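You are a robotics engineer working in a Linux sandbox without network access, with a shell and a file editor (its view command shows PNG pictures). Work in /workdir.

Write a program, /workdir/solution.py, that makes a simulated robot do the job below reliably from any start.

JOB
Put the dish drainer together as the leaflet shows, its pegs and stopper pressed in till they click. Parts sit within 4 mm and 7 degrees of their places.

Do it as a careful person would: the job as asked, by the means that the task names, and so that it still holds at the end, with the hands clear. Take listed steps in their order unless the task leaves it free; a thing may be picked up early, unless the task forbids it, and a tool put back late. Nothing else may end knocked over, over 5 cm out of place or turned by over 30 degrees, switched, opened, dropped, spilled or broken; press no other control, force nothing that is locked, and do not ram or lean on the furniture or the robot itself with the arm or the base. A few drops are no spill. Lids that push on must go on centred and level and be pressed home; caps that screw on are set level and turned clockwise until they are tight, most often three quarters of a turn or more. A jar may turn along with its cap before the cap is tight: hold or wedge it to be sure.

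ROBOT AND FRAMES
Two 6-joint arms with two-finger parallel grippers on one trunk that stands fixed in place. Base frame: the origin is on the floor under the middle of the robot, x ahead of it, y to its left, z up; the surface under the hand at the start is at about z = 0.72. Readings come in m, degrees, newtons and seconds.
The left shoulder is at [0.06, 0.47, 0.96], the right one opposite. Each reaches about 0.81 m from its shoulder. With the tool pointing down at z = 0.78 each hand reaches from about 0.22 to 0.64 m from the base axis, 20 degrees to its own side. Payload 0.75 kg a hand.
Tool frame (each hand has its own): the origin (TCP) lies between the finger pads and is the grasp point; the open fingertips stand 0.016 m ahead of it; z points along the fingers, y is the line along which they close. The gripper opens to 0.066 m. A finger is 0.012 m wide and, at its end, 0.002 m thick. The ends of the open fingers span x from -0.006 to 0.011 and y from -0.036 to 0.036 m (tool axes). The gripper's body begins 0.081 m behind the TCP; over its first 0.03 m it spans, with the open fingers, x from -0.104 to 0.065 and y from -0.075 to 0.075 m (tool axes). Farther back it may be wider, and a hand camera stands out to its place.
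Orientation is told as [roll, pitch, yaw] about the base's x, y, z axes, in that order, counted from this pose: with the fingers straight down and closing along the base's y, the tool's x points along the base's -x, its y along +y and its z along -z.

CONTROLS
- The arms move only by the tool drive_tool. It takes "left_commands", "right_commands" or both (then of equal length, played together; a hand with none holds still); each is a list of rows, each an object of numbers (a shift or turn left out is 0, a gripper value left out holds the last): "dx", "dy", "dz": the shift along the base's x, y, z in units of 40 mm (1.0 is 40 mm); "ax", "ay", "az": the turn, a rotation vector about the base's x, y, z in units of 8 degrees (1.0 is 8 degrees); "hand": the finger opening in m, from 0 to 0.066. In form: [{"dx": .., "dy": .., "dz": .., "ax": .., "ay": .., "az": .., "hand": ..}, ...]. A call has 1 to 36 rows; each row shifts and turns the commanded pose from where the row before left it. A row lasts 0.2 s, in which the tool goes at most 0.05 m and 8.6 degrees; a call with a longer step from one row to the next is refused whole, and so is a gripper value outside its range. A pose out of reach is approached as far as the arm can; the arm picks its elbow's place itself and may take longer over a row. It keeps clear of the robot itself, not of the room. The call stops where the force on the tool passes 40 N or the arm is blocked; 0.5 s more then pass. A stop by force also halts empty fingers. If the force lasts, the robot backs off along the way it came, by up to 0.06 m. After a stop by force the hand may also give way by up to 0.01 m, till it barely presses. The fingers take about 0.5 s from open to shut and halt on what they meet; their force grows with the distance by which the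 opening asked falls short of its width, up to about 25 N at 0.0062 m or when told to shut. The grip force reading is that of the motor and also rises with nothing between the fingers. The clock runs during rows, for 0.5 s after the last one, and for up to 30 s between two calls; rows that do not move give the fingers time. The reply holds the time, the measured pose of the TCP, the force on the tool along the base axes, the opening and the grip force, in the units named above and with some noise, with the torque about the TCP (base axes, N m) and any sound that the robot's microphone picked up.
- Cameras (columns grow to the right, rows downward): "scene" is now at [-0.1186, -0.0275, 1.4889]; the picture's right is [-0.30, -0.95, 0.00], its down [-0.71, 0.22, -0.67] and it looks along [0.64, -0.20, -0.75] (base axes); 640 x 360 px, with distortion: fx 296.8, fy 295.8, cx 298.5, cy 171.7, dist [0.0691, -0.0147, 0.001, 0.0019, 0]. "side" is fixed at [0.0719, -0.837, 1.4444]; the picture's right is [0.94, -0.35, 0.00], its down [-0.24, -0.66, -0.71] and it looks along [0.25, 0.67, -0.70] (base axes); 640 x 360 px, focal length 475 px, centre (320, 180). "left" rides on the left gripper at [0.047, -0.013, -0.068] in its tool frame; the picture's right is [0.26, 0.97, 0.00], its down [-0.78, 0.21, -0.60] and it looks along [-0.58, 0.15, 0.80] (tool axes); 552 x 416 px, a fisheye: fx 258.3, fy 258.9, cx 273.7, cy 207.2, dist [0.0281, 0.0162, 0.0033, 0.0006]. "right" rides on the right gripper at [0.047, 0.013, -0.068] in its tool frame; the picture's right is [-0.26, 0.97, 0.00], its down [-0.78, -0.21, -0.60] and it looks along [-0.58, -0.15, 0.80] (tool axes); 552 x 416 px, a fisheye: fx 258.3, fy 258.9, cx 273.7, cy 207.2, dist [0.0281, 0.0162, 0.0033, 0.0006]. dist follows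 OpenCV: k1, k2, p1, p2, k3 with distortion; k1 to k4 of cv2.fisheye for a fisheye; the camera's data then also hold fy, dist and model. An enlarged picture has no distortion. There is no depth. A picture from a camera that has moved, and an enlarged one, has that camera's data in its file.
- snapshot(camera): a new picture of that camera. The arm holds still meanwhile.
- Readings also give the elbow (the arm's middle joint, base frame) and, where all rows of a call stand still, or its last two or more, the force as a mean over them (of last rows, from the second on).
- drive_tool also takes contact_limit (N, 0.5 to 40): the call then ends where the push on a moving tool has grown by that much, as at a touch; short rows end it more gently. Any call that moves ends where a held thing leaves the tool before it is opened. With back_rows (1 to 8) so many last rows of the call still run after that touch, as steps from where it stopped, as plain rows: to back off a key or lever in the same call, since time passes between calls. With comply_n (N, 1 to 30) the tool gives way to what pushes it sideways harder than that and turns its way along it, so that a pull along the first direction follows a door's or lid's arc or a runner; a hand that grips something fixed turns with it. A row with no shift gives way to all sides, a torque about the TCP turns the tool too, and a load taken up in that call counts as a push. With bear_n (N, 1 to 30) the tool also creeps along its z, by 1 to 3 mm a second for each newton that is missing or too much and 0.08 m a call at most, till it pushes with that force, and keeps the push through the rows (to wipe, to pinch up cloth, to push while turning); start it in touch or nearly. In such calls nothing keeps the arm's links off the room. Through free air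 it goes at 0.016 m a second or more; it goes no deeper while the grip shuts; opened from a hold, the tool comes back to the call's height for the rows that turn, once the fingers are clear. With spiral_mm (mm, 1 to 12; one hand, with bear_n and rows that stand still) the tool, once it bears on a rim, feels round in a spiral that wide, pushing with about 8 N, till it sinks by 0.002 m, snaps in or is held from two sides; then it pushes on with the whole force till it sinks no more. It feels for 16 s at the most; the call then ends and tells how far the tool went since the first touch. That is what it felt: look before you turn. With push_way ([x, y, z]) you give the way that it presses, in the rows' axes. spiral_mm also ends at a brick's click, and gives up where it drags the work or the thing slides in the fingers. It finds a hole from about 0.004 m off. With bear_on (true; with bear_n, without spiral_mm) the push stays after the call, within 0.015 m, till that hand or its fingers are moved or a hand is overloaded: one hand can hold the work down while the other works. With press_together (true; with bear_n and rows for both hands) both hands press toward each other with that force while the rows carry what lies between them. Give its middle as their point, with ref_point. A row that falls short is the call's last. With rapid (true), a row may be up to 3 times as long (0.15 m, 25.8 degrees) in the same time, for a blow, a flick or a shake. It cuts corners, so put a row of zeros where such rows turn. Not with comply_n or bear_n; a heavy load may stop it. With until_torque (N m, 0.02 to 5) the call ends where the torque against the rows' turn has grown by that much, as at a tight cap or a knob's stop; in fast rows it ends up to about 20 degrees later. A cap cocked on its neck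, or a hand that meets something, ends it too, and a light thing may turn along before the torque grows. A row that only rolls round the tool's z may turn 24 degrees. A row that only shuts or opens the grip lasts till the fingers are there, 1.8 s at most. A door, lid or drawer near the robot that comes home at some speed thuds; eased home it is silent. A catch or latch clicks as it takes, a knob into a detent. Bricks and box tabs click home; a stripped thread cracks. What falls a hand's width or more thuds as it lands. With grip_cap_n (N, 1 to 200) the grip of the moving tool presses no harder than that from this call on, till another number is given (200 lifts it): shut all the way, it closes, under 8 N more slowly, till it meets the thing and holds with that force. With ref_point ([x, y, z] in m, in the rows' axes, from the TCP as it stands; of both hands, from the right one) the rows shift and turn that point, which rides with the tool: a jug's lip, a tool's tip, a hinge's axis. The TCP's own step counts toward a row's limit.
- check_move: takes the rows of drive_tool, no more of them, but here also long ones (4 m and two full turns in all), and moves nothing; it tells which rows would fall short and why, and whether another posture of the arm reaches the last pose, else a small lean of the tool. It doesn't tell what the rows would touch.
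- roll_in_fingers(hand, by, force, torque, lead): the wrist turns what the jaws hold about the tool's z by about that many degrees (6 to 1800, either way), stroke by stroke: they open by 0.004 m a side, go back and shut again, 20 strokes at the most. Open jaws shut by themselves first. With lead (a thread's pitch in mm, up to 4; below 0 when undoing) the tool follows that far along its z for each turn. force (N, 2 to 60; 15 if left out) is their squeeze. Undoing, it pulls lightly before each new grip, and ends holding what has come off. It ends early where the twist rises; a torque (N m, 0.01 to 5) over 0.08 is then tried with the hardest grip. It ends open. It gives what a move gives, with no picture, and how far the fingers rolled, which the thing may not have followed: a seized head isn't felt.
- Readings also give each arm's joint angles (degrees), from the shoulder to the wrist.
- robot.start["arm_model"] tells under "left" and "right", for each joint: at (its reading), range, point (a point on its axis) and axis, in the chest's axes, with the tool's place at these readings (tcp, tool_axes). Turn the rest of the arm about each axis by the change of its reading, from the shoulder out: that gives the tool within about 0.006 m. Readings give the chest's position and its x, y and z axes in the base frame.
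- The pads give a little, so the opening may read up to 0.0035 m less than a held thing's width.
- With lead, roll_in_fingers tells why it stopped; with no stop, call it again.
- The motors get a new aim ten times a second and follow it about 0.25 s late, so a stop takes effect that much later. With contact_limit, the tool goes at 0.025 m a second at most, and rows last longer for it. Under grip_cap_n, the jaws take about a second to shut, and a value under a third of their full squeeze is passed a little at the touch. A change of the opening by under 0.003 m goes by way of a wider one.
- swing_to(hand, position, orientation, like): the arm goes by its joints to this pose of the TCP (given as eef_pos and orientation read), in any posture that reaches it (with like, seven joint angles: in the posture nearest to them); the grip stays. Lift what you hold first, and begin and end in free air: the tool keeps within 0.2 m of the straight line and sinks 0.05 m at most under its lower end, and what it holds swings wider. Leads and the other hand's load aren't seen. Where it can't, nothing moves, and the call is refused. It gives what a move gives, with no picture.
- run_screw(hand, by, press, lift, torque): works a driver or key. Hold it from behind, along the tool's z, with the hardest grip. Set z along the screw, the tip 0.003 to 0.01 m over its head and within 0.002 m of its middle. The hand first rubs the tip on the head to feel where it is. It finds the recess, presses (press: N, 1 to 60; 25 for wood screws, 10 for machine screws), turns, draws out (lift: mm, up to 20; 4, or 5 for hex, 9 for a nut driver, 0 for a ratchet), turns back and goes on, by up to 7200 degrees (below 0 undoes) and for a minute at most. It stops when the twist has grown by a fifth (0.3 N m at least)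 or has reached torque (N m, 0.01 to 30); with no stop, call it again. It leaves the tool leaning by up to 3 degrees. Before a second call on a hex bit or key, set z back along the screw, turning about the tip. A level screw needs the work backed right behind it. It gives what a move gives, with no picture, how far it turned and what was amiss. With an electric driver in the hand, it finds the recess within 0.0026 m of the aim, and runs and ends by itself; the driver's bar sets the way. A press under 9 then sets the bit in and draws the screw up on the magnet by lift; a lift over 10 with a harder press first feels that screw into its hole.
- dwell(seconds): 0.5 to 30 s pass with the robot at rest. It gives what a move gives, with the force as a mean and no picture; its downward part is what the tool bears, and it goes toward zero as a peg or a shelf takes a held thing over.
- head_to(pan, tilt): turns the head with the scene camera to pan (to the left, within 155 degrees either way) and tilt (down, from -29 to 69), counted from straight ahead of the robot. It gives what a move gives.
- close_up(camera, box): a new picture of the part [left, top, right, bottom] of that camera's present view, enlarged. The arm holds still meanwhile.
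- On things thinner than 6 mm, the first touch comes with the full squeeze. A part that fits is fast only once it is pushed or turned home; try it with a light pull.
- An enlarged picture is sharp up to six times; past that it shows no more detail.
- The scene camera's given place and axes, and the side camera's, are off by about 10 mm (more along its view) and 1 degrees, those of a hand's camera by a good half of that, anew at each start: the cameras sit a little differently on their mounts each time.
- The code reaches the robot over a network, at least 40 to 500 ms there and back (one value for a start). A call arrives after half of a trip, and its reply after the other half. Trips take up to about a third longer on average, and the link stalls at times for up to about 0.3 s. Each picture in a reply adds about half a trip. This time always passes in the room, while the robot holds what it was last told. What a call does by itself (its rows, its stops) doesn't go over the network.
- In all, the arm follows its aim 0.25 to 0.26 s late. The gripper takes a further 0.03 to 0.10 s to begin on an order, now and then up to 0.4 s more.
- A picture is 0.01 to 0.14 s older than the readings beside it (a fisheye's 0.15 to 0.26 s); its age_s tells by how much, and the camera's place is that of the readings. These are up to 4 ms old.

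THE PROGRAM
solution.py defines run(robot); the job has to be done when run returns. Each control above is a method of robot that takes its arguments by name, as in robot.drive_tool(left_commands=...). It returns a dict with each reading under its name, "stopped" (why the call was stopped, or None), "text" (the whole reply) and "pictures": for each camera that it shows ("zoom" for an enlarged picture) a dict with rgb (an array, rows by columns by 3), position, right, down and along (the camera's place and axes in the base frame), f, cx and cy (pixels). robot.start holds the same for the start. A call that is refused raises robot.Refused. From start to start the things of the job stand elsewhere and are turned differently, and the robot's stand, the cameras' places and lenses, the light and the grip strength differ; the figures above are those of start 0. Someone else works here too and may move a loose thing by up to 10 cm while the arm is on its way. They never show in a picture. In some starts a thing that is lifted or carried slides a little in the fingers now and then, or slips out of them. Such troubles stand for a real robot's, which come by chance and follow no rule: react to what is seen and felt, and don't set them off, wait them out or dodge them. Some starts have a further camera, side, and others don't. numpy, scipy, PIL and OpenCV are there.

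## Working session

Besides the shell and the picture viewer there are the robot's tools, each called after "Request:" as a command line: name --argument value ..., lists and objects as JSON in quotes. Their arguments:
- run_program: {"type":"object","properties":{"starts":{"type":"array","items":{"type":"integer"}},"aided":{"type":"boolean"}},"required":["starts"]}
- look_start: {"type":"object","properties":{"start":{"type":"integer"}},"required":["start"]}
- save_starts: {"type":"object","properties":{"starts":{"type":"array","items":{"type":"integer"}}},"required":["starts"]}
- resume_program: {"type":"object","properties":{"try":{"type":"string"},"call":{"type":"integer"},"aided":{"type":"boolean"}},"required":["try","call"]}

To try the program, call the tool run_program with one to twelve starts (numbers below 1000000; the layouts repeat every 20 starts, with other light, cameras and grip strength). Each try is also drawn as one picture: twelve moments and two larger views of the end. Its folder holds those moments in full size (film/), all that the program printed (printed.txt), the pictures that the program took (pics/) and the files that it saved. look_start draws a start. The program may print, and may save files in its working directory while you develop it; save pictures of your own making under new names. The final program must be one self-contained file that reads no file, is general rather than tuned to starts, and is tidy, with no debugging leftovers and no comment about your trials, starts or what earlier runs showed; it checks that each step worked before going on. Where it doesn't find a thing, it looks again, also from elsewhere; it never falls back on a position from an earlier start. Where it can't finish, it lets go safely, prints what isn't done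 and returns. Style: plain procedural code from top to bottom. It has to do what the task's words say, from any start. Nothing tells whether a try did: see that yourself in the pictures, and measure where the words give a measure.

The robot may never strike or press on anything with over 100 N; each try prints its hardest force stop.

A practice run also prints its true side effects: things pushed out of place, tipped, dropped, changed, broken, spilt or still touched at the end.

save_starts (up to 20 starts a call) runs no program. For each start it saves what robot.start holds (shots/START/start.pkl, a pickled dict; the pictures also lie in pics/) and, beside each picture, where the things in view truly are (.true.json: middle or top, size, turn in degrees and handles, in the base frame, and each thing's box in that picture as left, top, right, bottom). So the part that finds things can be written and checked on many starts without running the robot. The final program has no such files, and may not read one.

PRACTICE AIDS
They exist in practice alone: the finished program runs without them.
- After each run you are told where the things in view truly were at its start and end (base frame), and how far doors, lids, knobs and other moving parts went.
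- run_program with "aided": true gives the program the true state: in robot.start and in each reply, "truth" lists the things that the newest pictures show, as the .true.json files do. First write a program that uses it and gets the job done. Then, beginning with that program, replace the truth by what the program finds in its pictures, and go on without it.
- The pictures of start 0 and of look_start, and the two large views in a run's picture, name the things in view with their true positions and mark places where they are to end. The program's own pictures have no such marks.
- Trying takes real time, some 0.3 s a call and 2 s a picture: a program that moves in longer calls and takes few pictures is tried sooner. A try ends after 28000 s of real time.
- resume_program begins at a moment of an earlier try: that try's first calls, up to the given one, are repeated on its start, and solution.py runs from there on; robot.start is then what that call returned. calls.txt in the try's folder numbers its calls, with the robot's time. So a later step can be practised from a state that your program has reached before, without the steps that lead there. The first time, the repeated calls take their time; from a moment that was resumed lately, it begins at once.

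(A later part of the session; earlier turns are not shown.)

```bash
cd /workdir && cat src/a_*.py src/b_*.py src/c_*.py
```

```text
from itertools import islice

import numpy as np
import cv2
from scipy.spatial import ConvexHull

cv2.setNumThreads(1)
RNG = np.random.default_rng(1)
MM = 0.001
DEG = np.pi / 180
EX, EY, EZ = np.eye(3)


class Trouble(Exception):
    """A step did not go as planned."""


# ---------------------------------------------------------------- geometry

def unit(v):
    v = np.asarray(v, float)
    return v / (np.linalg.norm(v, axis=-1, keepdims=True) + 1e-12)


def rot(v):
    """Rotation matrix of a rotation vector."""
    return cv2.Rodrigues(np.array(v, float))[0]


def rotvec(R):
    """Rotation vector of a rotation matrix."""
    w = np.array([R[2, 1] - R[1, 2], R[0, 2] - R[2, 0], R[1, 0] - R[0, 1]]) / 2
    s, c = np.linalg.norm(w), (np.trace(R[:3, :3]) - 1) / 2
    if s < 1e-3 and c < 0:
        return cv2.Rodrigues(np.array(R[:3, :3]))[0].ravel()
    return w * (np.arctan2(s, c) / s if s > 1e-12 else 1.0)


def pose(p=(0, 0, 0), R=None):
    T = np.eye(4)
    T[:3, 3] = p
    if R is not None:
        T[:3, :3] = R
    return T


def turned(v):
    return pose(R=rot(v))


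def inv(T):
    return pose(-T[:3, :3].T @ T[:3, 3], T[:3, :3].T)


def apply(T, P):
    return np.asarray(P, float) @ T[:3, :3].T + T[:3, 3]


def nudged(T, x):
    """T shifted by x[:3] and turned about its own origin by x[3:6], both in the outer frame."""
    return pose(T[:3, 3] + x[:3], rot(x[3:6]) @ T[:3, :3])


def shifted(T, d):
    return pose(T[:3, 3] + d, T[:3, :3])


def difference(A, B):
    """The x for which nudged(B, x) is A."""
    return np.r_[A[:3, 3] - B[:3, 3], rotvec(A[:3, :3] @ B[:3, :3].T)]


def angle(a, b):
    return np.arccos(np.clip(unit(a) @ unit(b), -1, 1))


def turn_between(a, b):
    """The smallest rotation that takes direction a to direction b."""
    return rot(unit(np.cross(a, b)) * angle(a, b))


def spread(*groups):
    """A diagonal square root of a covariance, from groups of standard deviations."""
    return np.diag(np.concatenate([np.atleast_1d(g) for g in groups]).astype(float))


# ---------------------------------------------------------------- shapes
# A shape is a set of convex solids and of edge samples. A sample is a row of: point, tangent,
# the normals of the two faces that meet there, a direction to the marked side, and its kind.
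# The marked side is the brighter one (LIGHT), the more teal one (TEAL), the more yellow one
# (WOOD) or the less yellow one (GREY); a PLAIN edge may be any change of colour. A STEP is a
# LIGHT edge that shows only where the wall below it is in view.

LIGHT, TEAL, WOOD, GREY, PLAIN, STEP = range(6)


def box(centre, size):
    corners = np.array([[x, y, z] for x in (-.5, .5) for y in (-.5, .5) for z in (-.5, .5)])
    return np.array(centre) + corners * size


def circle(r, z, centre=(0, 0), n=32):
    a = np.arange(n) * 2 * np.pi / n
    return np.c_[centre[0] + r * np.cos(a), centre[1] + r * np.sin(a), np.full(n, z)]


def lathe(profile, centre=(0, 0), n=32):
    return np.vstack([circle(r, z, centre, n) for r, z in profile])


def rounded(sx, sy, r, z, centre=(0, 0), n=6):
    """A rectangle with round corners, anticlockwise."""
    points = []
    for k, (i, j) in enumerate(((1, 1), (-1, 1), (-1, -1), (1, -1))):
        for a in (np.linspace(0, 1, n) + k) * np.pi / 2 if r else [0]:
            points.append([centre[0] + i * (sx / 2 - r) + r * np.cos(a),
                           centre[1] + j * (sy / 2 - r) + r * np.sin(a), z])
    return np.array(points)


def samples_along(a, b, step, *rest):
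    n = max(1, round(np.linalg.norm(b - a) / step))
    t = (np.arange(n)[:, None] + .5) / n
    return np.c_[a + t * (b - a), np.tile(np.hstack([unit(b - a), *rest]), (n, 1))]


def marks(loop, kind, inside, step=2 * MM, normal=EZ):
    """Samples round an anticlockwise loop on a face; inside tells where its marked side is."""
    rows = []
    for a, b in zip(loop, np.roll(loop, -1, 0)):
        side = np.cross(normal, unit(b - a)) * (1 if inside else -1)
        rows.append(samples_along(a, b, step, normal, normal, side, kind))
    return np.vstack(rows)


def outline(points, kind, step=2 * MM):
    """Samples on the edges of a convex solid, of which a view uses those on its silhouette."""
    hull = ConvexHull(points)
    rows = []
    for i, neighbours in enumerate(hull.neighbors):
        for k, j in enumerate(neighbours):
            n1, n2 = hull.equations[i, :3], hull.equations[j, :3]
            if j > i and n1 @ n2 < .9999:
                a, b = points[np.delete(hull.simplices[i], k)]
                rows.append(samples_along(a, b, step, n1, n2, -unit(n1 + n2), kind))
    return np.vstack(rows)


def surface(solids, step):
    """Points about a step apart all over some convex solids."""
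    points = list(solids)
    for solid in solids:
        for a, b, c in solid[ConvexHull(solid).simplices]:
            n = int(np.linalg.norm([a - b, b - c, c - a], axis=1).max() / step) + 1
            i, j = np.triu_indices(n + 1)
            points.append((np.outer(i, a) + np.outer(j - i, b) + np.outer(n - j, c)) / n)
    points = np.vstack(points)
    return points[np.unique(np.round(points / step).astype(int) @ [1, 1000, 1000000], return_index=True)[1]]


def shape(solids, edges=(), step=5 * MM, blur=.1 * MM, slack=.3 * MM):
    """Its edges may be off by blur, and it may hide what is within slack of it."""
    points = np.vstack(solids)
    middle = (points.min(0) + points.max(0)) / 2
    centres = np.array([(s.min(0) + s.max(0)) / 2 for s in solids])
    return dict(points=points, middle=middle, radius=np.linalg.norm(points - middle, axis=1).max(),
                planes=[np.unique(ConvexHull(s).equations.round(6), axis=0) for s in solids], centres=centres,
                radii=np.array([np.linalg.norm(s - c, axis=1).max() for s, c in zip(solids, centres)]),
                cloud=surface(solids, step), edges=np.vstack([np.zeros((0, 16)), *edges]), blur=blur, slack=slack)


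def blocked(body, eye, points, reach, grow):
    """Which rays from eye to points meet the grown body before reach (1 is at the point).

    Roughly known solids right next to the eye are the camera's own housing, and don't count."""
    rays = points - eye
    along = unit(rays)
    offsets = body['centres'] - eye
    off_axis = (offsets ** 2).sum(1) - (along @ offsets.T) ** 2
    near = off_axis < (body['radii'] + abs(grow)) ** 2
    hit = np.zeros(len(points), bool)
    reach = np.broadcast_to(reach, len(points))
    for k in np.flatnonzero(near.any(0)):
        index = np.flatnonzero(near[:, k] & ~hit)
        planes = body['planes'][k]
        outside = planes[:, :3] @ eye + planes[:, 3]
        if outside.max() < 15 * MM and grow > 2 * MM:
            continue
        rate = rays[index] @ planes[:, :3].T
        t = (grow - outside) / np.where(abs(rate) < 1e-12, 1e-12, rate)
        enter = np.where(rate <= -1e-12, t, 0).max(1)
        leave = np.where(rate > -1e-12, t, 1e9).min(1)
        hit[index] = (enter < leave) & (enter < reach[index]) & (leave > 0)
    return hit


def clearance(body, points, far=.03):
    """About how far each point is outside the body, up to far."""
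    gap = np.full(len(points), far)
    distance = (points ** 2).sum(1)[:, None] - 2 * points @ body['centres'].T + (body['centres'] ** 2).sum(1)
    near = distance < (body['radii'] + far) ** 2
    for k in np.flatnonzero(near.any(0)):
        planes, index = body['planes'][k], near[:, k]
        gap[index] = np.minimum(gap[index], (points[index] @ planes[:, :3].T + planes[:, 3]).max(1))
    return gap


def tube(path, radius, kind, n=16, step=2 * MM):
    """The solids and the edge samples of a wire along a path in the x-z plane."""
    tangents = unit(np.gradient(np.vstack([[0, 0, 0], np.cumsum(unit(np.diff(path, axis=0)), 0)]), axis=0))
    a = np.arange(n)[:, None] * 2 * np.pi / n
    rings, before, after = ([np.cos(a + d) * EY + np.sin(a + d) * np.cross(EY, t) for t in tangents]
                            for d in (0, -np.pi / n, np.pi / n))
    solids, rows = [], []
    for i in range(len(path) - 1):
        start, end = path[i] + radius * rings[i], path[i + 1] + radius * rings[i + 1]
        solids.append(np.vstack([start, end]))
        for k in range(n):
            n1, n2 = (unit(v[i][k] + v[i + 1][k]) for v in (before, after))
            rows.append(samples_along(start[k], end[k], step, n1, n2, -unit(n1 + n2), kind))
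    return solids, rows


# ---------------------------------------------------------------- the kit and the hands
# The world frame is the tray's: x away from the robot, y to its left, z = 0 on the work board.
# A part's origin is the middle of its lower end. Sizes are in mm where they are scaled by MM.

FLOOR, TABLE = 5 * MM, -10 * MM
CHANNELS = np.array([[-78, 40], [22, 40]]) * MM
RECESS, DRAIN = np.array([35.9, -116]) * MM, np.array([-70.1, -116]) * MM
SOCKETS = np.array([[77.9, -40], [77.9, 40], [77.9, 120]]) * MM
HOLES = (np.arange(6) - 2.5) * 34 * MM


def walls(centre, length, width, thick, top):
    """The four walls round a pocket, and the edges of their top."""
    solids = [box((centre[0] + s * (length + thick) / 2, centre[1], top / 2), (thick, width + 2 * thick, top))
              for s in (1, -1)]
    solids += [box((centre[0], centre[1] + s * (width + thick) / 2, top / 2), (length + 2 * thick, thick, top))
               for s in (1, -1)]
    return solids, [marks(rounded(length, width, 0, top, centre), STEP, False),
                    marks(rounded(length + 2 * thick, width + 2 * thick, 0, top, centre), STEP, True)]


def collar(centre, outer, inner, top):
    return ([lathe([(outer, 0), (outer, top)], centre, 16)],
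            [marks(circle(outer, top, centre), STEP, True), marks(circle(inner, top, centre, 24), LIGHT, False)])


def tray_shape():
    pieces = [walls(c, *np.array([25.15, 221.15, 3.5, 13.5]) * MM) for c in CHANNELS]
    pieces += [walls(RECESS, *np.array([101.2, 57.2, 3.65, 18.9]) * MM)]
    pieces += [collar(DRAIN, *np.array([15.1, 10.35, 13]) * MM)]
    pieces += [collar(c, *np.array([10.5, 6.2, 25]) * MM) for c in SOCKETS]
    rim = walls((0, 0), *np.array([212, 312, 4, 12]) * MM)[0]
    return shape(rim + [s for solids, _ in pieces for s in solids], [e for _, edges in pieces for e in edges])


def stopper_shape():
    solids = [lathe(p) * MM for p in ([(8.7, 0), (10.1, 1.5), (10.1, 7)], [(15.25, 7), (15.25, 9.2)],
                                      [(7.1, 9.2), (7.6, 27), (5.4, 28.7)])]
    return shape(solids, [outline(s, TEAL, MM) for s in solids])


def rail_shape():
    solid = box((0, 0, 12), (24, 220, 24)) * MM
    holes = [marks(circle(2.95 * MM, 24 * MM, (0, y), 16), LIGHT, False) for y in HOLES]
    return shape([solid], [outline(solid, WOOD)] + holes)


def hoop_shape(kind=PLAIN):
    a = np.linspace(0, np.pi / 2, 6)
    half = np.vstack([[50, 0, 0], np.c_[26 + 24 * np.cos(a), 0 * a, 71 + 24 * np.sin(a)]]) * MM
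    return shape(*tube(np.vstack([half, half[::-1] * [-1, 1, 1]]), 2.5 * MM, kind))


def peg_shape():
    shaft = lathe([(5.8, 0), (5.8, 104.6)]) * MM
    cap = lathe([(6.95, 104.6), (6.95, 119), (5.6, 122.5), (3.2, 123.6)]) * MM
    return shape([shaft, cap], [outline(shaft, WOOD), outline(cap, TEAL)], blur=.15 * MM)


def cup_shape():
    hull = np.vstack([rounded(100, 56, 7, 0), rounded(100, 56, 7, 94.3), rounded(98.6, 54.6, 6.3, 95)]) * MM
    mouth = marks(rounded(94.6, 50.6, 4.3, 95) * MM, LIGHT, False)
    sides = walls((0, 0), *np.array([94.6, 50.6, 2.7, 95]) * MM)[0]
    return dict(shape([hull], [outline(hull, TEAL), mouth], blur=.25 * MM), cloud=shape(sides)['cloud'])


def divider_shape(kind=PLAIN):
    side = np.vstack([rounded(49, 224, 12, 0)[:12, :2], [[-24.5, 0], [24.5, 0]]])
    solid = np.vstack([np.c_[np.full(len(side), s), side] for s in (1.35, -1.35)]) * MM
    return shape([solid], [outline(solid, kind)])


def finger_shape(side):
    """In the tool frame of a shut hand."""
    tip = [[-3.4, 0, 16], [6.9, 0, 16], [-3.4, 2, 16], [6.4, 2, 16]]
    middle = [[-23.5, 5.57, -40], [17, 5.57, -40], [-16, 26, -40], [18, 26, -40]]
    back = [[x, y, -81] for x in (-30, 24) for y in (5.57, 34)]
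    solids = [np.array(s) * [1, side, 1] * MM for s in (tip + middle, middle + back)]
    edges = outline(solids[0], LIGHT, MM)
    edges[:, 12:15] *= -1
    return shape(solids, [edges[edges[:, 2] > -35 * MM]], 8 * MM, slack=1.2 * MM)


def palm_shape(side):
    solids = [box((0, 0, -96), (74, 150, 30)), box((49, 13 * side, -88), (44, 46, 44)),
              box((-62, 0, -138), (86, 50, 64)), box((0, 0, -165), (76, 84, 110))]
    return shape([s * MM for s in solids], step=20 * MM, slack=4 * MM)


SHAPES = dict(tray=tray_shape(), stopper=stopper_shape(), rail=rail_shape(), hoop=hoop_shape(), peg=peg_shape(),
              cup=cup_shape(), divider=divider_shape())
SOUGHT = dict(SHAPES, hoop=hoop_shape(GREY), divider=divider_shape(GREY))
HOLDERS = dict(hoop=shape([box((x, 0, 10), (22, 62, 20)) * MM for x in (50, -50)]),
               peg=shape([lathe([(13.5, 0), (13.5, 20)], n=12) * MM]),
               divider=shape([box((0, 0, 10), (22, 62, 20)) * MM]))
BOARD = shape([box((-40, 0, -5), (330, 780, 10)) * MM], step=.1)
LEAFLET = shape([np.array([[x, y, z] for x, z in ((130, -10), (260, -10), (200, 290), (260, 290))
                           for y in (-190, 190)]) * MM], step=.1)
SURROUNDINGS = shape([box((80, 0, -60), (720, 1500, 100)) * MM, box((0, 0, 0), (220, 320, 2 * FLOOR / MM)) * MM,
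                      BOARD['points'], LEAFLET['points']], step=.5)
FINGERS = {side: finger_shape(side) for side in (1, -1)}
PALMS = dict(left=palm_shape(-1), right=palm_shape(1))
FOREARM = shape([box((0, 0, 150), (66, 70, 340)) * MM], step=30 * MM, slack=8 * MM)
```

```bash
cd /workdir && cat src/d_*.py src/e_*.py
```

```text
# ---------------------------------------------------------------- fitting shapes to pictures

def camera_pose(pic):
    u, _, v = np.linalg.svd(np.array([pic['right'], pic['down'], pic['along']], float).T)
    return pose(pic['position'], u @ v)


def project(pic, P):
    """Pixels of points given in the camera's frame."""
    x, y, z = P[..., 0], P[..., 1], P[..., 2]
    if pic.get('model') == 'fisheye':
        k = pic['dist']
        r = np.hypot(x, y) + 1e-12
        t = np.arctan2(r, z)
        s = t * (1 + t ** 2 * (k[0] + t ** 2 * (k[1] + t ** 2 * (k[2] + t ** 2 * k[3])))) / r
        a, b = x * s, y * s
    else:
        z = np.maximum(z, 1e-3)
        a, b = x / z, y / z
        if pic.get('dist') is not None:
            k1, k2, p1, p2, k3 = pic['dist']
            r = np.minimum(a * a + b * b, 3.0)
            s = 1 + r * (k1 + r * (k2 + r * k3))
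            a, b = (a * s + 2 * p1 * a * b + p2 * (r + 2 * a * a),
                    b * s + p1 * (r + 2 * b * b) + 2 * p2 * a * b)
    return np.stack([pic['f'] * a + pic['cx'] - .5, pic.get('fy', pic['f']) * b + pic['cy'] - .5], -1)


def in_picture(pic, uv, margin=4):
    height, width = pic['rgb'].shape[:2]
    inside = ((uv > margin) & (uv < np.array([width, height]) - 1 - margin)).all(-1)
    if pic.get('model') == 'fisheye':
        inside &= np.linalg.norm(uv - [pic['cx'], pic['cy']], axis=-1) < 1.08 * pic['f']
    return inside


def hues(rgb):
    """Brightness, and how teal and how yellow, along the last axis."""
    r, g, b = rgb[..., 0], rgb[..., 1], rgb[..., 2]
    total = r + g + b + 25
    return total, (g + b - 2 * r) / total, (r + g - 2 * b) / total


def smoothed(pic):
    if 'smooth' not in pic:
        pic['smooth'] = cv2.GaussianBlur(np.asarray(pic['rgb'], np.float32), (0, 0), .7)
    return pic['smooth']


def thinned(rows, most):
    return rows[np.linspace(0, len(rows) - 1, min(len(rows), most)).astype(int)]


def is_mark(rows):
    return (rows[:, 6:9] == rows[:, 9:12]).all(1)


def visible_samples(pic, camera, things, k, most):
    """The edge samples of things[k] that this picture should show."""
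    body, T = things[k]
    rows = body['edges']
    eye = apply(inv(T), camera[:3, 3])
    view = unit(eye - rows[:, :3])
    a, b = (rows[:, 6:9] * view).sum(1), (rows[:, 9:12] * view).sum(1)
    keep = np.where(is_mark(rows), a > .15, a * b < 0) & (abs((rows[:, 3:6] * view).sum(1)) < .997)
    rows = rows[keep & ((rows[:, 15] != STEP) | ((rows[:, 12:15] * view).sum(1) < .25))]
    rows[rows[:, 15] == STEP, 15] = LIGHT
    rows = thinned(rows[in_picture(pic, project(pic, apply(inv(camera) @ T, rows[:, :3])))], 2 * most)
    rows = rows[~blocked(body, eye, rows[:, :3], np.where(is_mark(rows), .999, 1e3), -.25 * MM)]
    sight = apply(T, body['middle']) - camera[:3, 3]
    for j, (other, U) in enumerate(things):
        offset = apply(U, other['middle']) - camera[:3, 3]
        nearest = sight * np.clip(offset @ sight / (sight @ sight), 0, 1)
        if j != k and len(rows) and np.linalg.norm(offset - nearest) < other['radius'] + body['radius']:
            to_other = inv(U) @ T
            rows = rows[~blocked(other, apply(to_other, eye), apply(to_other, rows[:, :3]), .995, other['slack'])]
    return thinned(rows, most)


def view_motions(scene, n, wanted):
    """For each camera and wanted thing: the derivatives of the thing's pose in the camera's frame."""
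    def views(x):
        cameras, things = scene(x)
        return {(i, k): inv(camera) @ things[k][1] for i, camera in enumerate(cameras) for k in wanted}

    now, moved = views(np.zeros(n)), [views(1e-3 * e) for e in np.eye(n)]
    return {key: np.array([(m[key] - now[key])[:3] for m in moved]) / 1e-3 for key in now}


def edge_terms(pics, cameras, things, motions, most):
    """For each picture and wanted thing: pixels, normals and the pixels' derivatives."""
    terms = []
    for (i, k), motion in motions.items():
        pic, view = pics[i], inv(cameras[i]) @ things[k][1]
        rows = visible_samples(pic, cameras[i], things, k, most)
        if len(rows) < 3:
            continue
        points = apply(view, rows[:, :3])
        uv = project(pic, points)
        moved = project(pic, points + 1e-3 * (rows[:, :3] @ motion[:, :, :3].transpose(0, 2, 1) + motion[:, None, :, 3]))
        tangent, side = (project(pic, apply(view, rows[:, :3] + 1e-4 * rows[:, c:c + 3])) - uv for c in (3, 12))
        normal = unit(tangent)[:, ::-1] * [1, -1]
        normal *= np.where((normal * side).sum(1) < 0, -1, 1)[:, None]
        terms.append(dict(pic=pic, view=i, thing=k, uv=uv, normal=normal, kind=rows[:, 15].astype(int),
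                          noise=np.hypot(.35, things[k][0]['blur'] * pic['f'] / np.linalg.norm(points, axis=1)),
                          J=(moved - uv) / 1e-3, slope=((moved - uv) * normal).sum(2).T / 1e-3))
    return terms


def edge_offsets(term, radius):
    """For each sample, the way to the best edge along its normal, and that edge's strength."""
    uv, normal, kind = term['uv'], term['normal'], term['kind'][:, None]
    half = int(np.ceil(radius.max())) + 3
    d = np.arange(-half, half + 1)
    line = uv[:, None] + d[:, None] * normal[:, None]
    profile = 0
    for along in (-1.5, 0, 1.5):
        at = (line + along * (normal[:, ::-1] * [1, -1])[:, None]).astype(np.float32)
        profile = profile + cv2.remap(smoothed(term['pic']), at, None, cv2.INTER_LINEAR,
                                      borderMode=cv2.BORDER_REPLICATE) / 3
    total, teal, yellow = hues(profile)
    change = (profile[:, 3:-1] - profile[:, 1:-3]) / 2
    size = np.linalg.norm(change, axis=2) * 3 ** .5
    size = np.where(kind == LIGHT, np.maximum(change.sum(2), 0), size)
    teal, yellow = teal[:, 4:] - teal[:, :-4], yellow[:, 4:] - yellow[:, :-4]
    gate = np.select([kind == TEAL, kind == WOOD, kind == GREY], [teal / .25, yellow / .06, -yellow / .06], 1)
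    contrast = size / total[:, 2:-2]
    strength = (contrast / (contrast + .02) * np.clip(gate, 0, 1))[:, 1:-1]
    before, here, after = size[:, :-2], size[:, 1:-1], size[:, 2:]
    offset = d[3:-3] + np.clip((before - after) / (2 * (before - 2 * here + after) - 1e-9), -.5, .5)
    merit = strength * np.exp(-(offset / radius[:, None]) ** 2) * ((here > before) & (here >= after))
    merit *= abs(offset) <= radius[:, None]
    best = np.arange(len(uv)), merit.argmax(1)
    return offset[best], np.where(merit[best] > 0, strength[best], 0)


def edge_maps(pic, kind, shrink):
    """Edge strength of one kind for twelve directions of the normal, in a smaller picture."""
    key = 'maps', kind, shrink
    if key not in pic:
        fine = max(1, shrink // 2)
        total, teal, yellow = hues(cv2.resize(smoothed(pic), None, fx=1 / fine, fy=1 / fine, interpolation=cv2.INTER_AREA))
        height, width = (np.array(total.shape) + 1) // 2
        cell = np.add.outer(np.arange(total.shape[0]) // 2 * width, np.arange(total.shape[1]) // 2)
        maps = np.zeros((12, height, width), np.float32)
        layers = {LIGHT: [np.log(total)], TEAL: [teal * .4], WOOD: [yellow], GREY: [-yellow], PLAIN: [np.log(total), yellow]}
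        for layer in layers[kind]:
            size, heading = cv2.cartToPolar(cv2.Sobel(layer, -1, 1, 0) / 8, cv2.Sobel(layer, -1, 0, 1) / 8)
            edge = size > .003
            index = (heading[edge] * 6 / np.pi + .5).astype(int) % 12 * (height * width) + cell[edge]
            strength = (size[edge] - .003) / (size[edge] + .02) / 4
            np.maximum(maps, np.bincount(index, strength, maps.size).reshape(maps.shape), out=maps)
        if kind == PLAIN:
            maps = maps + np.roll(maps, 6, 0)
        maps = np.array([cv2.GaussianBlur(maps[k] + .4 * (maps[k - 1] + maps[k - 11]), (0, 0), .7) for k in range(12)])
        pic[key] = (np.sqrt(np.minimum(maps, 1)) * 255).astype(np.uint8)
    return pic[key]


def map_scores(term, steps, shrink):
    """The summed edge strength at a term's samples after each of these steps of the unknowns."""
    direction = np.round(np.arctan2(term['normal'][:, 1], term['normal'][:, 0]) * 6 / np.pi).astype(int) % 12
    steps, score = np.c_[steps, np.ones(len(steps))].astype(np.float32), 0
    for kind in np.unique(term['kind']):
        maps, chosen = edge_maps(term['pic'], kind, shrink), term['kind'] == kind
        start = (term['uv'][chosen] + .5) / shrink - .5 + np.outer(direction[chosen], [0, maps.shape[1]])
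        at = steps @ np.r_[term['J'][:, chosen] / shrink, [start]].reshape(steps.shape[1], -1).astype(np.float32)
        strength = cv2.remap(maps.reshape(-1, maps.shape[2]), at.reshape(len(steps), -1, 2), None, cv2.INTER_LINEAR)
        score = score + strength.sum(1) / 255
    return score


def rough_search(terms, x):
    """A random search round x, from coarse to fine, for the best overall match of edges."""
    slope = np.concatenate([t['slope'] for t in terms])
    strengths, axes = np.linalg.eigh(slope.T @ slope / len(slope))
    pixels = np.sqrt(np.maximum(strengths, 1e-9))
    shrink = int(2 ** np.clip(np.round(np.log2(pixels.max() / 3)), 1, 4))
    crowd = RNG.normal(size=(1500, len(x))) * 1.1 * (pixels > .4 * shrink) @ axes.T
    crowd[0] = 0
    while True:
        for narrow in (1.0, .6, .4):
            score = sum(map_scores(t, crowd, shrink) for t in terms) / len(slope)
            best = crowd[np.argsort(.002 * ((x + crowd) ** 2).sum(1) - score)[:30]]
            step = np.minimum(narrow * shrink * .7 / pixels, .5 * narrow)
            crowd = np.r_[best, np.repeat(best, 10, 0) + RNG.normal(size=(300, len(x))) * step @ axes.T]
        if shrink <= 2:
            return x + best[0]
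        shrink //= 2


def fit(pics, scene, root, wanted, rough=True, start=None):
    """Fits the unknowns of scene(x) -> (camera poses, things) to the pictures.

    root is the square root of their covariance beforehand. Gives x, its new root, and for each
    wanted thing how many of its samples lie on an edge and how many were looked at."""
    z = np.zeros(root.shape[1]) if start is None else np.linalg.lstsq(root, start, rcond=None)[0]
    motions = view_motions(lambda step: scene(root @ (z + step)), len(z), wanted)
    terms = edge_terms(pics, *scene(root @ z), motions, 130) if rough else []
    if terms:
        z = rough_search(terms, z)
    information = np.eye(len(z))
    for radius in (6, 4, 2.5, 2):
        terms = edge_terms(pics, *scene(root @ z), motions, 350)
        if not terms:
            break
        for t in terms:
            t['offset'], t['strength'] = edge_offsets(t, radius * t['noise'] / .45)
        A, offset, strength, noise = (np.concatenate([t[k] for t in terms]) for k in ('slope', 'offset', 'strength', 'noise'))
        step = np.zeros(len(z))
        for width in (2.0, 1.4, 1.0, .7):
            miss = (offset - A @ step) / noise
            weight = .15 * strength ** 2 / noise ** 2 / (1 + (miss / (width * radius)) ** 2) ** 2
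            information = A.T @ (A * weight[:, None]) + np.eye(len(z))
            step = np.linalg.solve(information, A.T @ (weight * offset) - z)
        z = z + step
        for t in terms:
            t['miss'] = t['offset'] - t['slope'] @ step
            t['good'] = (abs(t['miss']) < 2.2 * t['noise']) & (t['strength'] > .25)
    good, seen = (np.array([sum(count(t['good']) for t in terms if t['thing'] == k) for k in wanted])
                  for count in (np.count_nonzero, len))
    return dict(x=root @ z, root=root @ np.linalg.cholesky(np.linalg.inv(information)), odd=np.linalg.norm(z),
                good=good, seen=seen, share=good / np.maximum(seen, 1), terms=terms)


def mosaic(tiles):
    """One wide picture from enlarged pictures of the same camera."""
    f = tiles[0]['f']
    low = np.min([[-t['cx'] * f / t['f'], -t['cy'] * f / t['f']] for t in tiles], 0)
    high = np.max([(np.array(t['rgb'].shape[1::-1]) - [t['cx'], t['cy']]) * f / t['f'] for t in tiles], 0)
    size = tuple(int(v) for v in high - low)
    total, weights = np.zeros((*size[::-1], 3), np.float32), np.zeros((*size[::-1], 1), np.float32)
    for t in tiles:
        s = f / t['f']
        M = np.c_[s * np.eye(2), -low - .5 - s * (np.array([t['cx'], t['cy']]) - .5)]
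        rows, columns = (np.minimum(np.arange(n), np.arange(n)[::-1]) for n in t['rgb'].shape[:2])
        weight = cv2.warpAffine(np.minimum.outer(rows, columns).astype(np.float32), M, size)[..., None]
        total += weight * cv2.warpAffine(np.ascontiguousarray(t['rgb']), M, size, flags=cv2.INTER_CUBIC,
                                         borderMode=cv2.BORDER_REPLICATE)
        weights += weight
    return dict(tiles[0], rgb=(total / (weights + 1e-6)).astype(np.uint8), cx=-low[0], cy=-low[1])


# ---------------------------------------------------------------- the arms

HANDS = 'left', 'right'
OTHER = dict(left='right', right='left')
SIDE = dict(left=1, right=-1)
UPPER_ARM, KINK, FOREARM_LENGTH, HAND_LENGTH = np.hypot(.0595, .3), np.arctan2(.0595, .3), .3, .1998
LOWEST = np.array([-120, -70, 25, -140, 12, -168]) * DEG
HIGHEST = np.array([120, 66, 150, 140, 118, 168]) * DEG
STIFFNESS = np.array([43, 265, 227, 10, 37, 10.])
DOWN = np.diag([-1., 1, -1])
WIDE = 66 * MM

STATE = {}
ARMS = {hand: {} for hand in HANDS}


def about(axis, a):
    """Rotation matrices about the x (0), y (1) or z (2) axis."""
    R = np.zeros((*np.shape(a), 3, 3))
    i, j = (axis + 1) % 3, (axis + 2) % 3
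    R[..., axis, axis] = 1
    R[..., i, i] = R[..., j, j] = np.cos(a)
    R[..., j, i] = np.sin(a)
    R[..., i, j] = -np.sin(a)
    return R


def shoulder(hand):
    return np.array([.06, .47 * SIDE[hand], .96])


def chain(hand, q):
    """In the robot's frame: the tool's pose, the forearm's pose, and a point and the axis of each joint."""
    waist = about(2, q[0])
    upper = waist @ about(1, q[1])
    fore = upper @ about(1, q[2]) @ about(2, q[3])
    tool = fore @ about(1, q[4]) @ about(2, q[5])
    root = shoulder(hand)
    elbow = root + upper @ [.0595, 0, .3]
    wrist = elbow + fore[:, 2] * FOREARM_LENGTH
    return (pose(wrist + tool[:, 2] * HAND_LENGTH, tool), pose(elbow, fore),
            np.array([root, root, elbow, wrist, wrist, wrist]),
            np.array([EZ, waist[:, 1], waist[:, 1], fore[:, 2], fore[:, 1], tool[:, 2]]))


def jacobian(hand, q):
    T, _, points, axes = chain(hand, q)
    return np.vstack([np.cross(axes, T[:3, 3] - points).T, axes.T])


def solve_joints(hand, T):
    """Joint angles for poses in the robot's frame; out of reach, the elbow comes out straight."""
    w = T[..., :3, 3] - T[..., :3, 2] * HAND_LENGTH - shoulder(hand)
    c = ((w ** 2).sum(-1) - UPPER_ARM ** 2 - FOREARM_LENGTH ** 2) / (2 * UPPER_ARM * FOREARM_LENGTH)
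    bend = np.arccos(np.clip(c, -1, 1))
    waist = np.arctan2(w[..., 1], w[..., 0])
    upper = (np.arctan2(np.hypot(w[..., 0], w[..., 1]), w[..., 2])
             - np.arctan2(FOREARM_LENGTH * np.sin(bend), UPPER_ARM + FOREARM_LENGTH * np.cos(bend)))
    M = about(1, -upper - bend) @ about(2, -waist) @ T[..., :3, :3]
    return np.stack([waist, upper - KINK, bend + KINK, np.arctan2(M[..., 1, 2], M[..., 0, 2]),
                     np.arccos(np.clip(M[..., 2, 2], -1, 1)), np.arctan2(M[..., 2, 1], -M[..., 2, 0])], -1)


def loads(hand, q):
    """The torque of the arm's own weight at each joint."""
    T, _, points, axes = chain(hand, q)
    masses = (points[2], 1.0, 2), (points[3], 1.0, 3), (T[:3, 3], .3, 6)
    torque = np.zeros(6)
    for point, mass, n in masses:
        lever = point - points[:n]
        torque[:n] += 9.81 * mass * (axes[:n, 1] * lever[:, 0] - axes[:n, 0] * lever[:, 1])
    return torque


def lead(hand, q, way):
    """How far each joint's aim must lie from q, for it to rest there (way 0) or to move up to it (1, -1)."""
    load = loads(hand, q)
    friction = np.array([.18, .52, .02, .15, .19, .17]) + np.array([0, .08, .1, .4, .2, 0]) * abs(load)
    up, down = ARMS[hand]['learnt']
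    return ((friction * way - np.array([0, .175, .12, .6, .28, 0]) * load) * DEG
            + (up + down) / 2 + way * (up - down) / 2)


def read_pose(reply, hand):
    roll, pitch, yaw = np.radians(reply[hand + '_orientation'])
    return pose(reply[hand + '_eef_pos'], about(2, yaw) @ about(1, pitch) @ about(0, roll) @ DOWN)


def take_readings(reply):
    """Notes each arm's joint angles, made finer by the reading of its pose, its opening, and any click."""
    for hand in HANDS:
        q = np.radians(np.delete(reply[hand + '_joint angles'], 2))
        q[[0, 3, 5]] *= -SIDE[hand]
        weight = np.r_[[1 / (.1 * MM)] * 3, [1 / (.1 * DEG)] * 3]
        A = np.vstack([jacobian(hand, q) * weight[:, None], np.eye(6) / (.05 * DEG)])
        miss = difference(read_pose(reply, hand), chain(hand, q)[0])
        q += np.linalg.lstsq(A, np.r_[miss * weight, np.zeros(6)], rcond=None)[0]
        ARMS[hand].update(q=q, opening=reply[hand + '_gripper_width'])
    STATE['snapped'] = STATE.get('snapped') or 'snap' in str(reply.get('heard'))
    return reply


def swing(hand, q):
    """Goes through free air by the robot's own means, after which the commanded pose is known."""
    aim = chain(hand, q + lead(hand, q, 0))[0]
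    R = aim[:3, :3] @ DOWN
    angles = np.degrees([np.arctan2(R[2, 1], R[2, 2]), -np.arcsin(R[2, 0]), np.arctan2(R[1, 0], R[0, 0])])
    like = np.degrees(np.insert(q * np.where([1, 0, 0, 1, 0, 1], -SIDE[hand], 1), 2, 0))
    take_readings(STATE['robot'].swing_to(hand=hand, position=aim[:3, 3].tolist(), orientation=angles.tolist(),
                                          like=like.tolist()))
    ARMS[hand].update(aim=aim, aim_known=True)


def send(hand, aims, opening=None):
    """Commands these joint angles, a row each. The fingers narrow at the start, or widen at the end."""
    arm, rows, poses = ARMS[hand], [], [ARMS[hand]['aim']]
    for q in aims:
        step = difference(chain(hand, q)[0], poses[-1])
        n = int(max(np.linalg.norm(step[:3]) / .048, np.linalg.norm(step[3:]) / (8.3 * DEG))) + 1
        for _ in range(n):
            values = np.r_[step[:3] / .04, step[3:] / (8 * DEG)] / n
            rows.append(dict(zip(('dx', 'dy', 'dz', 'ax', 'ay', 'az'), values.tolist())))
            poses.append(nudged(poses[-1], step / n))
    if opening is not None:
        rows[0 if opening < arm['opening'] else max(0, len(rows) - 5)]['hand'] = float(opening)
    for i in range(0, len(rows), 36):
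        reply = take_readings(STATE['robot'].drive_tool(**{hand + '_commands': rows[i:i + 36]}))
        arm['aim'] = poses[min(i + 36, len(rows))]
        if reply['stopped']:
            arm.update(aim=chain(hand, arm['q'] + lead(hand, arm['q'], 0))[0], aim_known=False)
            raise Trouble(f"the {hand} arm was stopped: {reply['stopped']}")


def follow(hand, path, opening=None, free=True):
    """Drives the joints along a path, making up for sag and friction, and leaves them at ease."""
    arm = ARMS[hand]
    steps = np.diff(np.vstack([arm['q'], path]), axis=0)
    ways = np.sign(steps) * (abs(steps).sum(0) > .05 * DEG)
    aims = [q + lead(hand, q, way) for q, way in zip(path, ways)]
    send(hand, aims + aims[-1:] * 3 + [path[-1] + lead(hand, path[-1], 0)], opening)
    miss = path[-1] - arm['q']
    if free and arm['aim_known'] and abs(miss).max() < 1.5 * DEG:
        arm['learnt'] += .35 * np.clip(miss, -.4 * DEG, .4 * DEG) * [ways[-1] > 0, ways[-1] < 0]


def joint_line(hand, a, b, pace=1.0):
    """Rows of joint angles from a to b that start and end gently."""
    tools = [chain(hand, a + (b - a) * t)[0] for t in np.linspace(0, 1, 7)]
    steps = np.array([difference(u, v) for u, v in zip(tools, tools[1:])])
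    rows = max(np.linalg.norm(steps[:, :3], axis=1).max() * 6 / .03,
               np.linalg.norm(steps[:, 3:], axis=1).max() * 6 / (6.5 * DEG), abs(b - a).max() / (7 * DEG))
    speed = np.ones(int(rows / pace) + 3)
    speed[[0, -1]], speed[[1, -2]] = .25, .65
    return a + (b - a) * (np.cumsum(speed) / speed.sum())[:, None]
```

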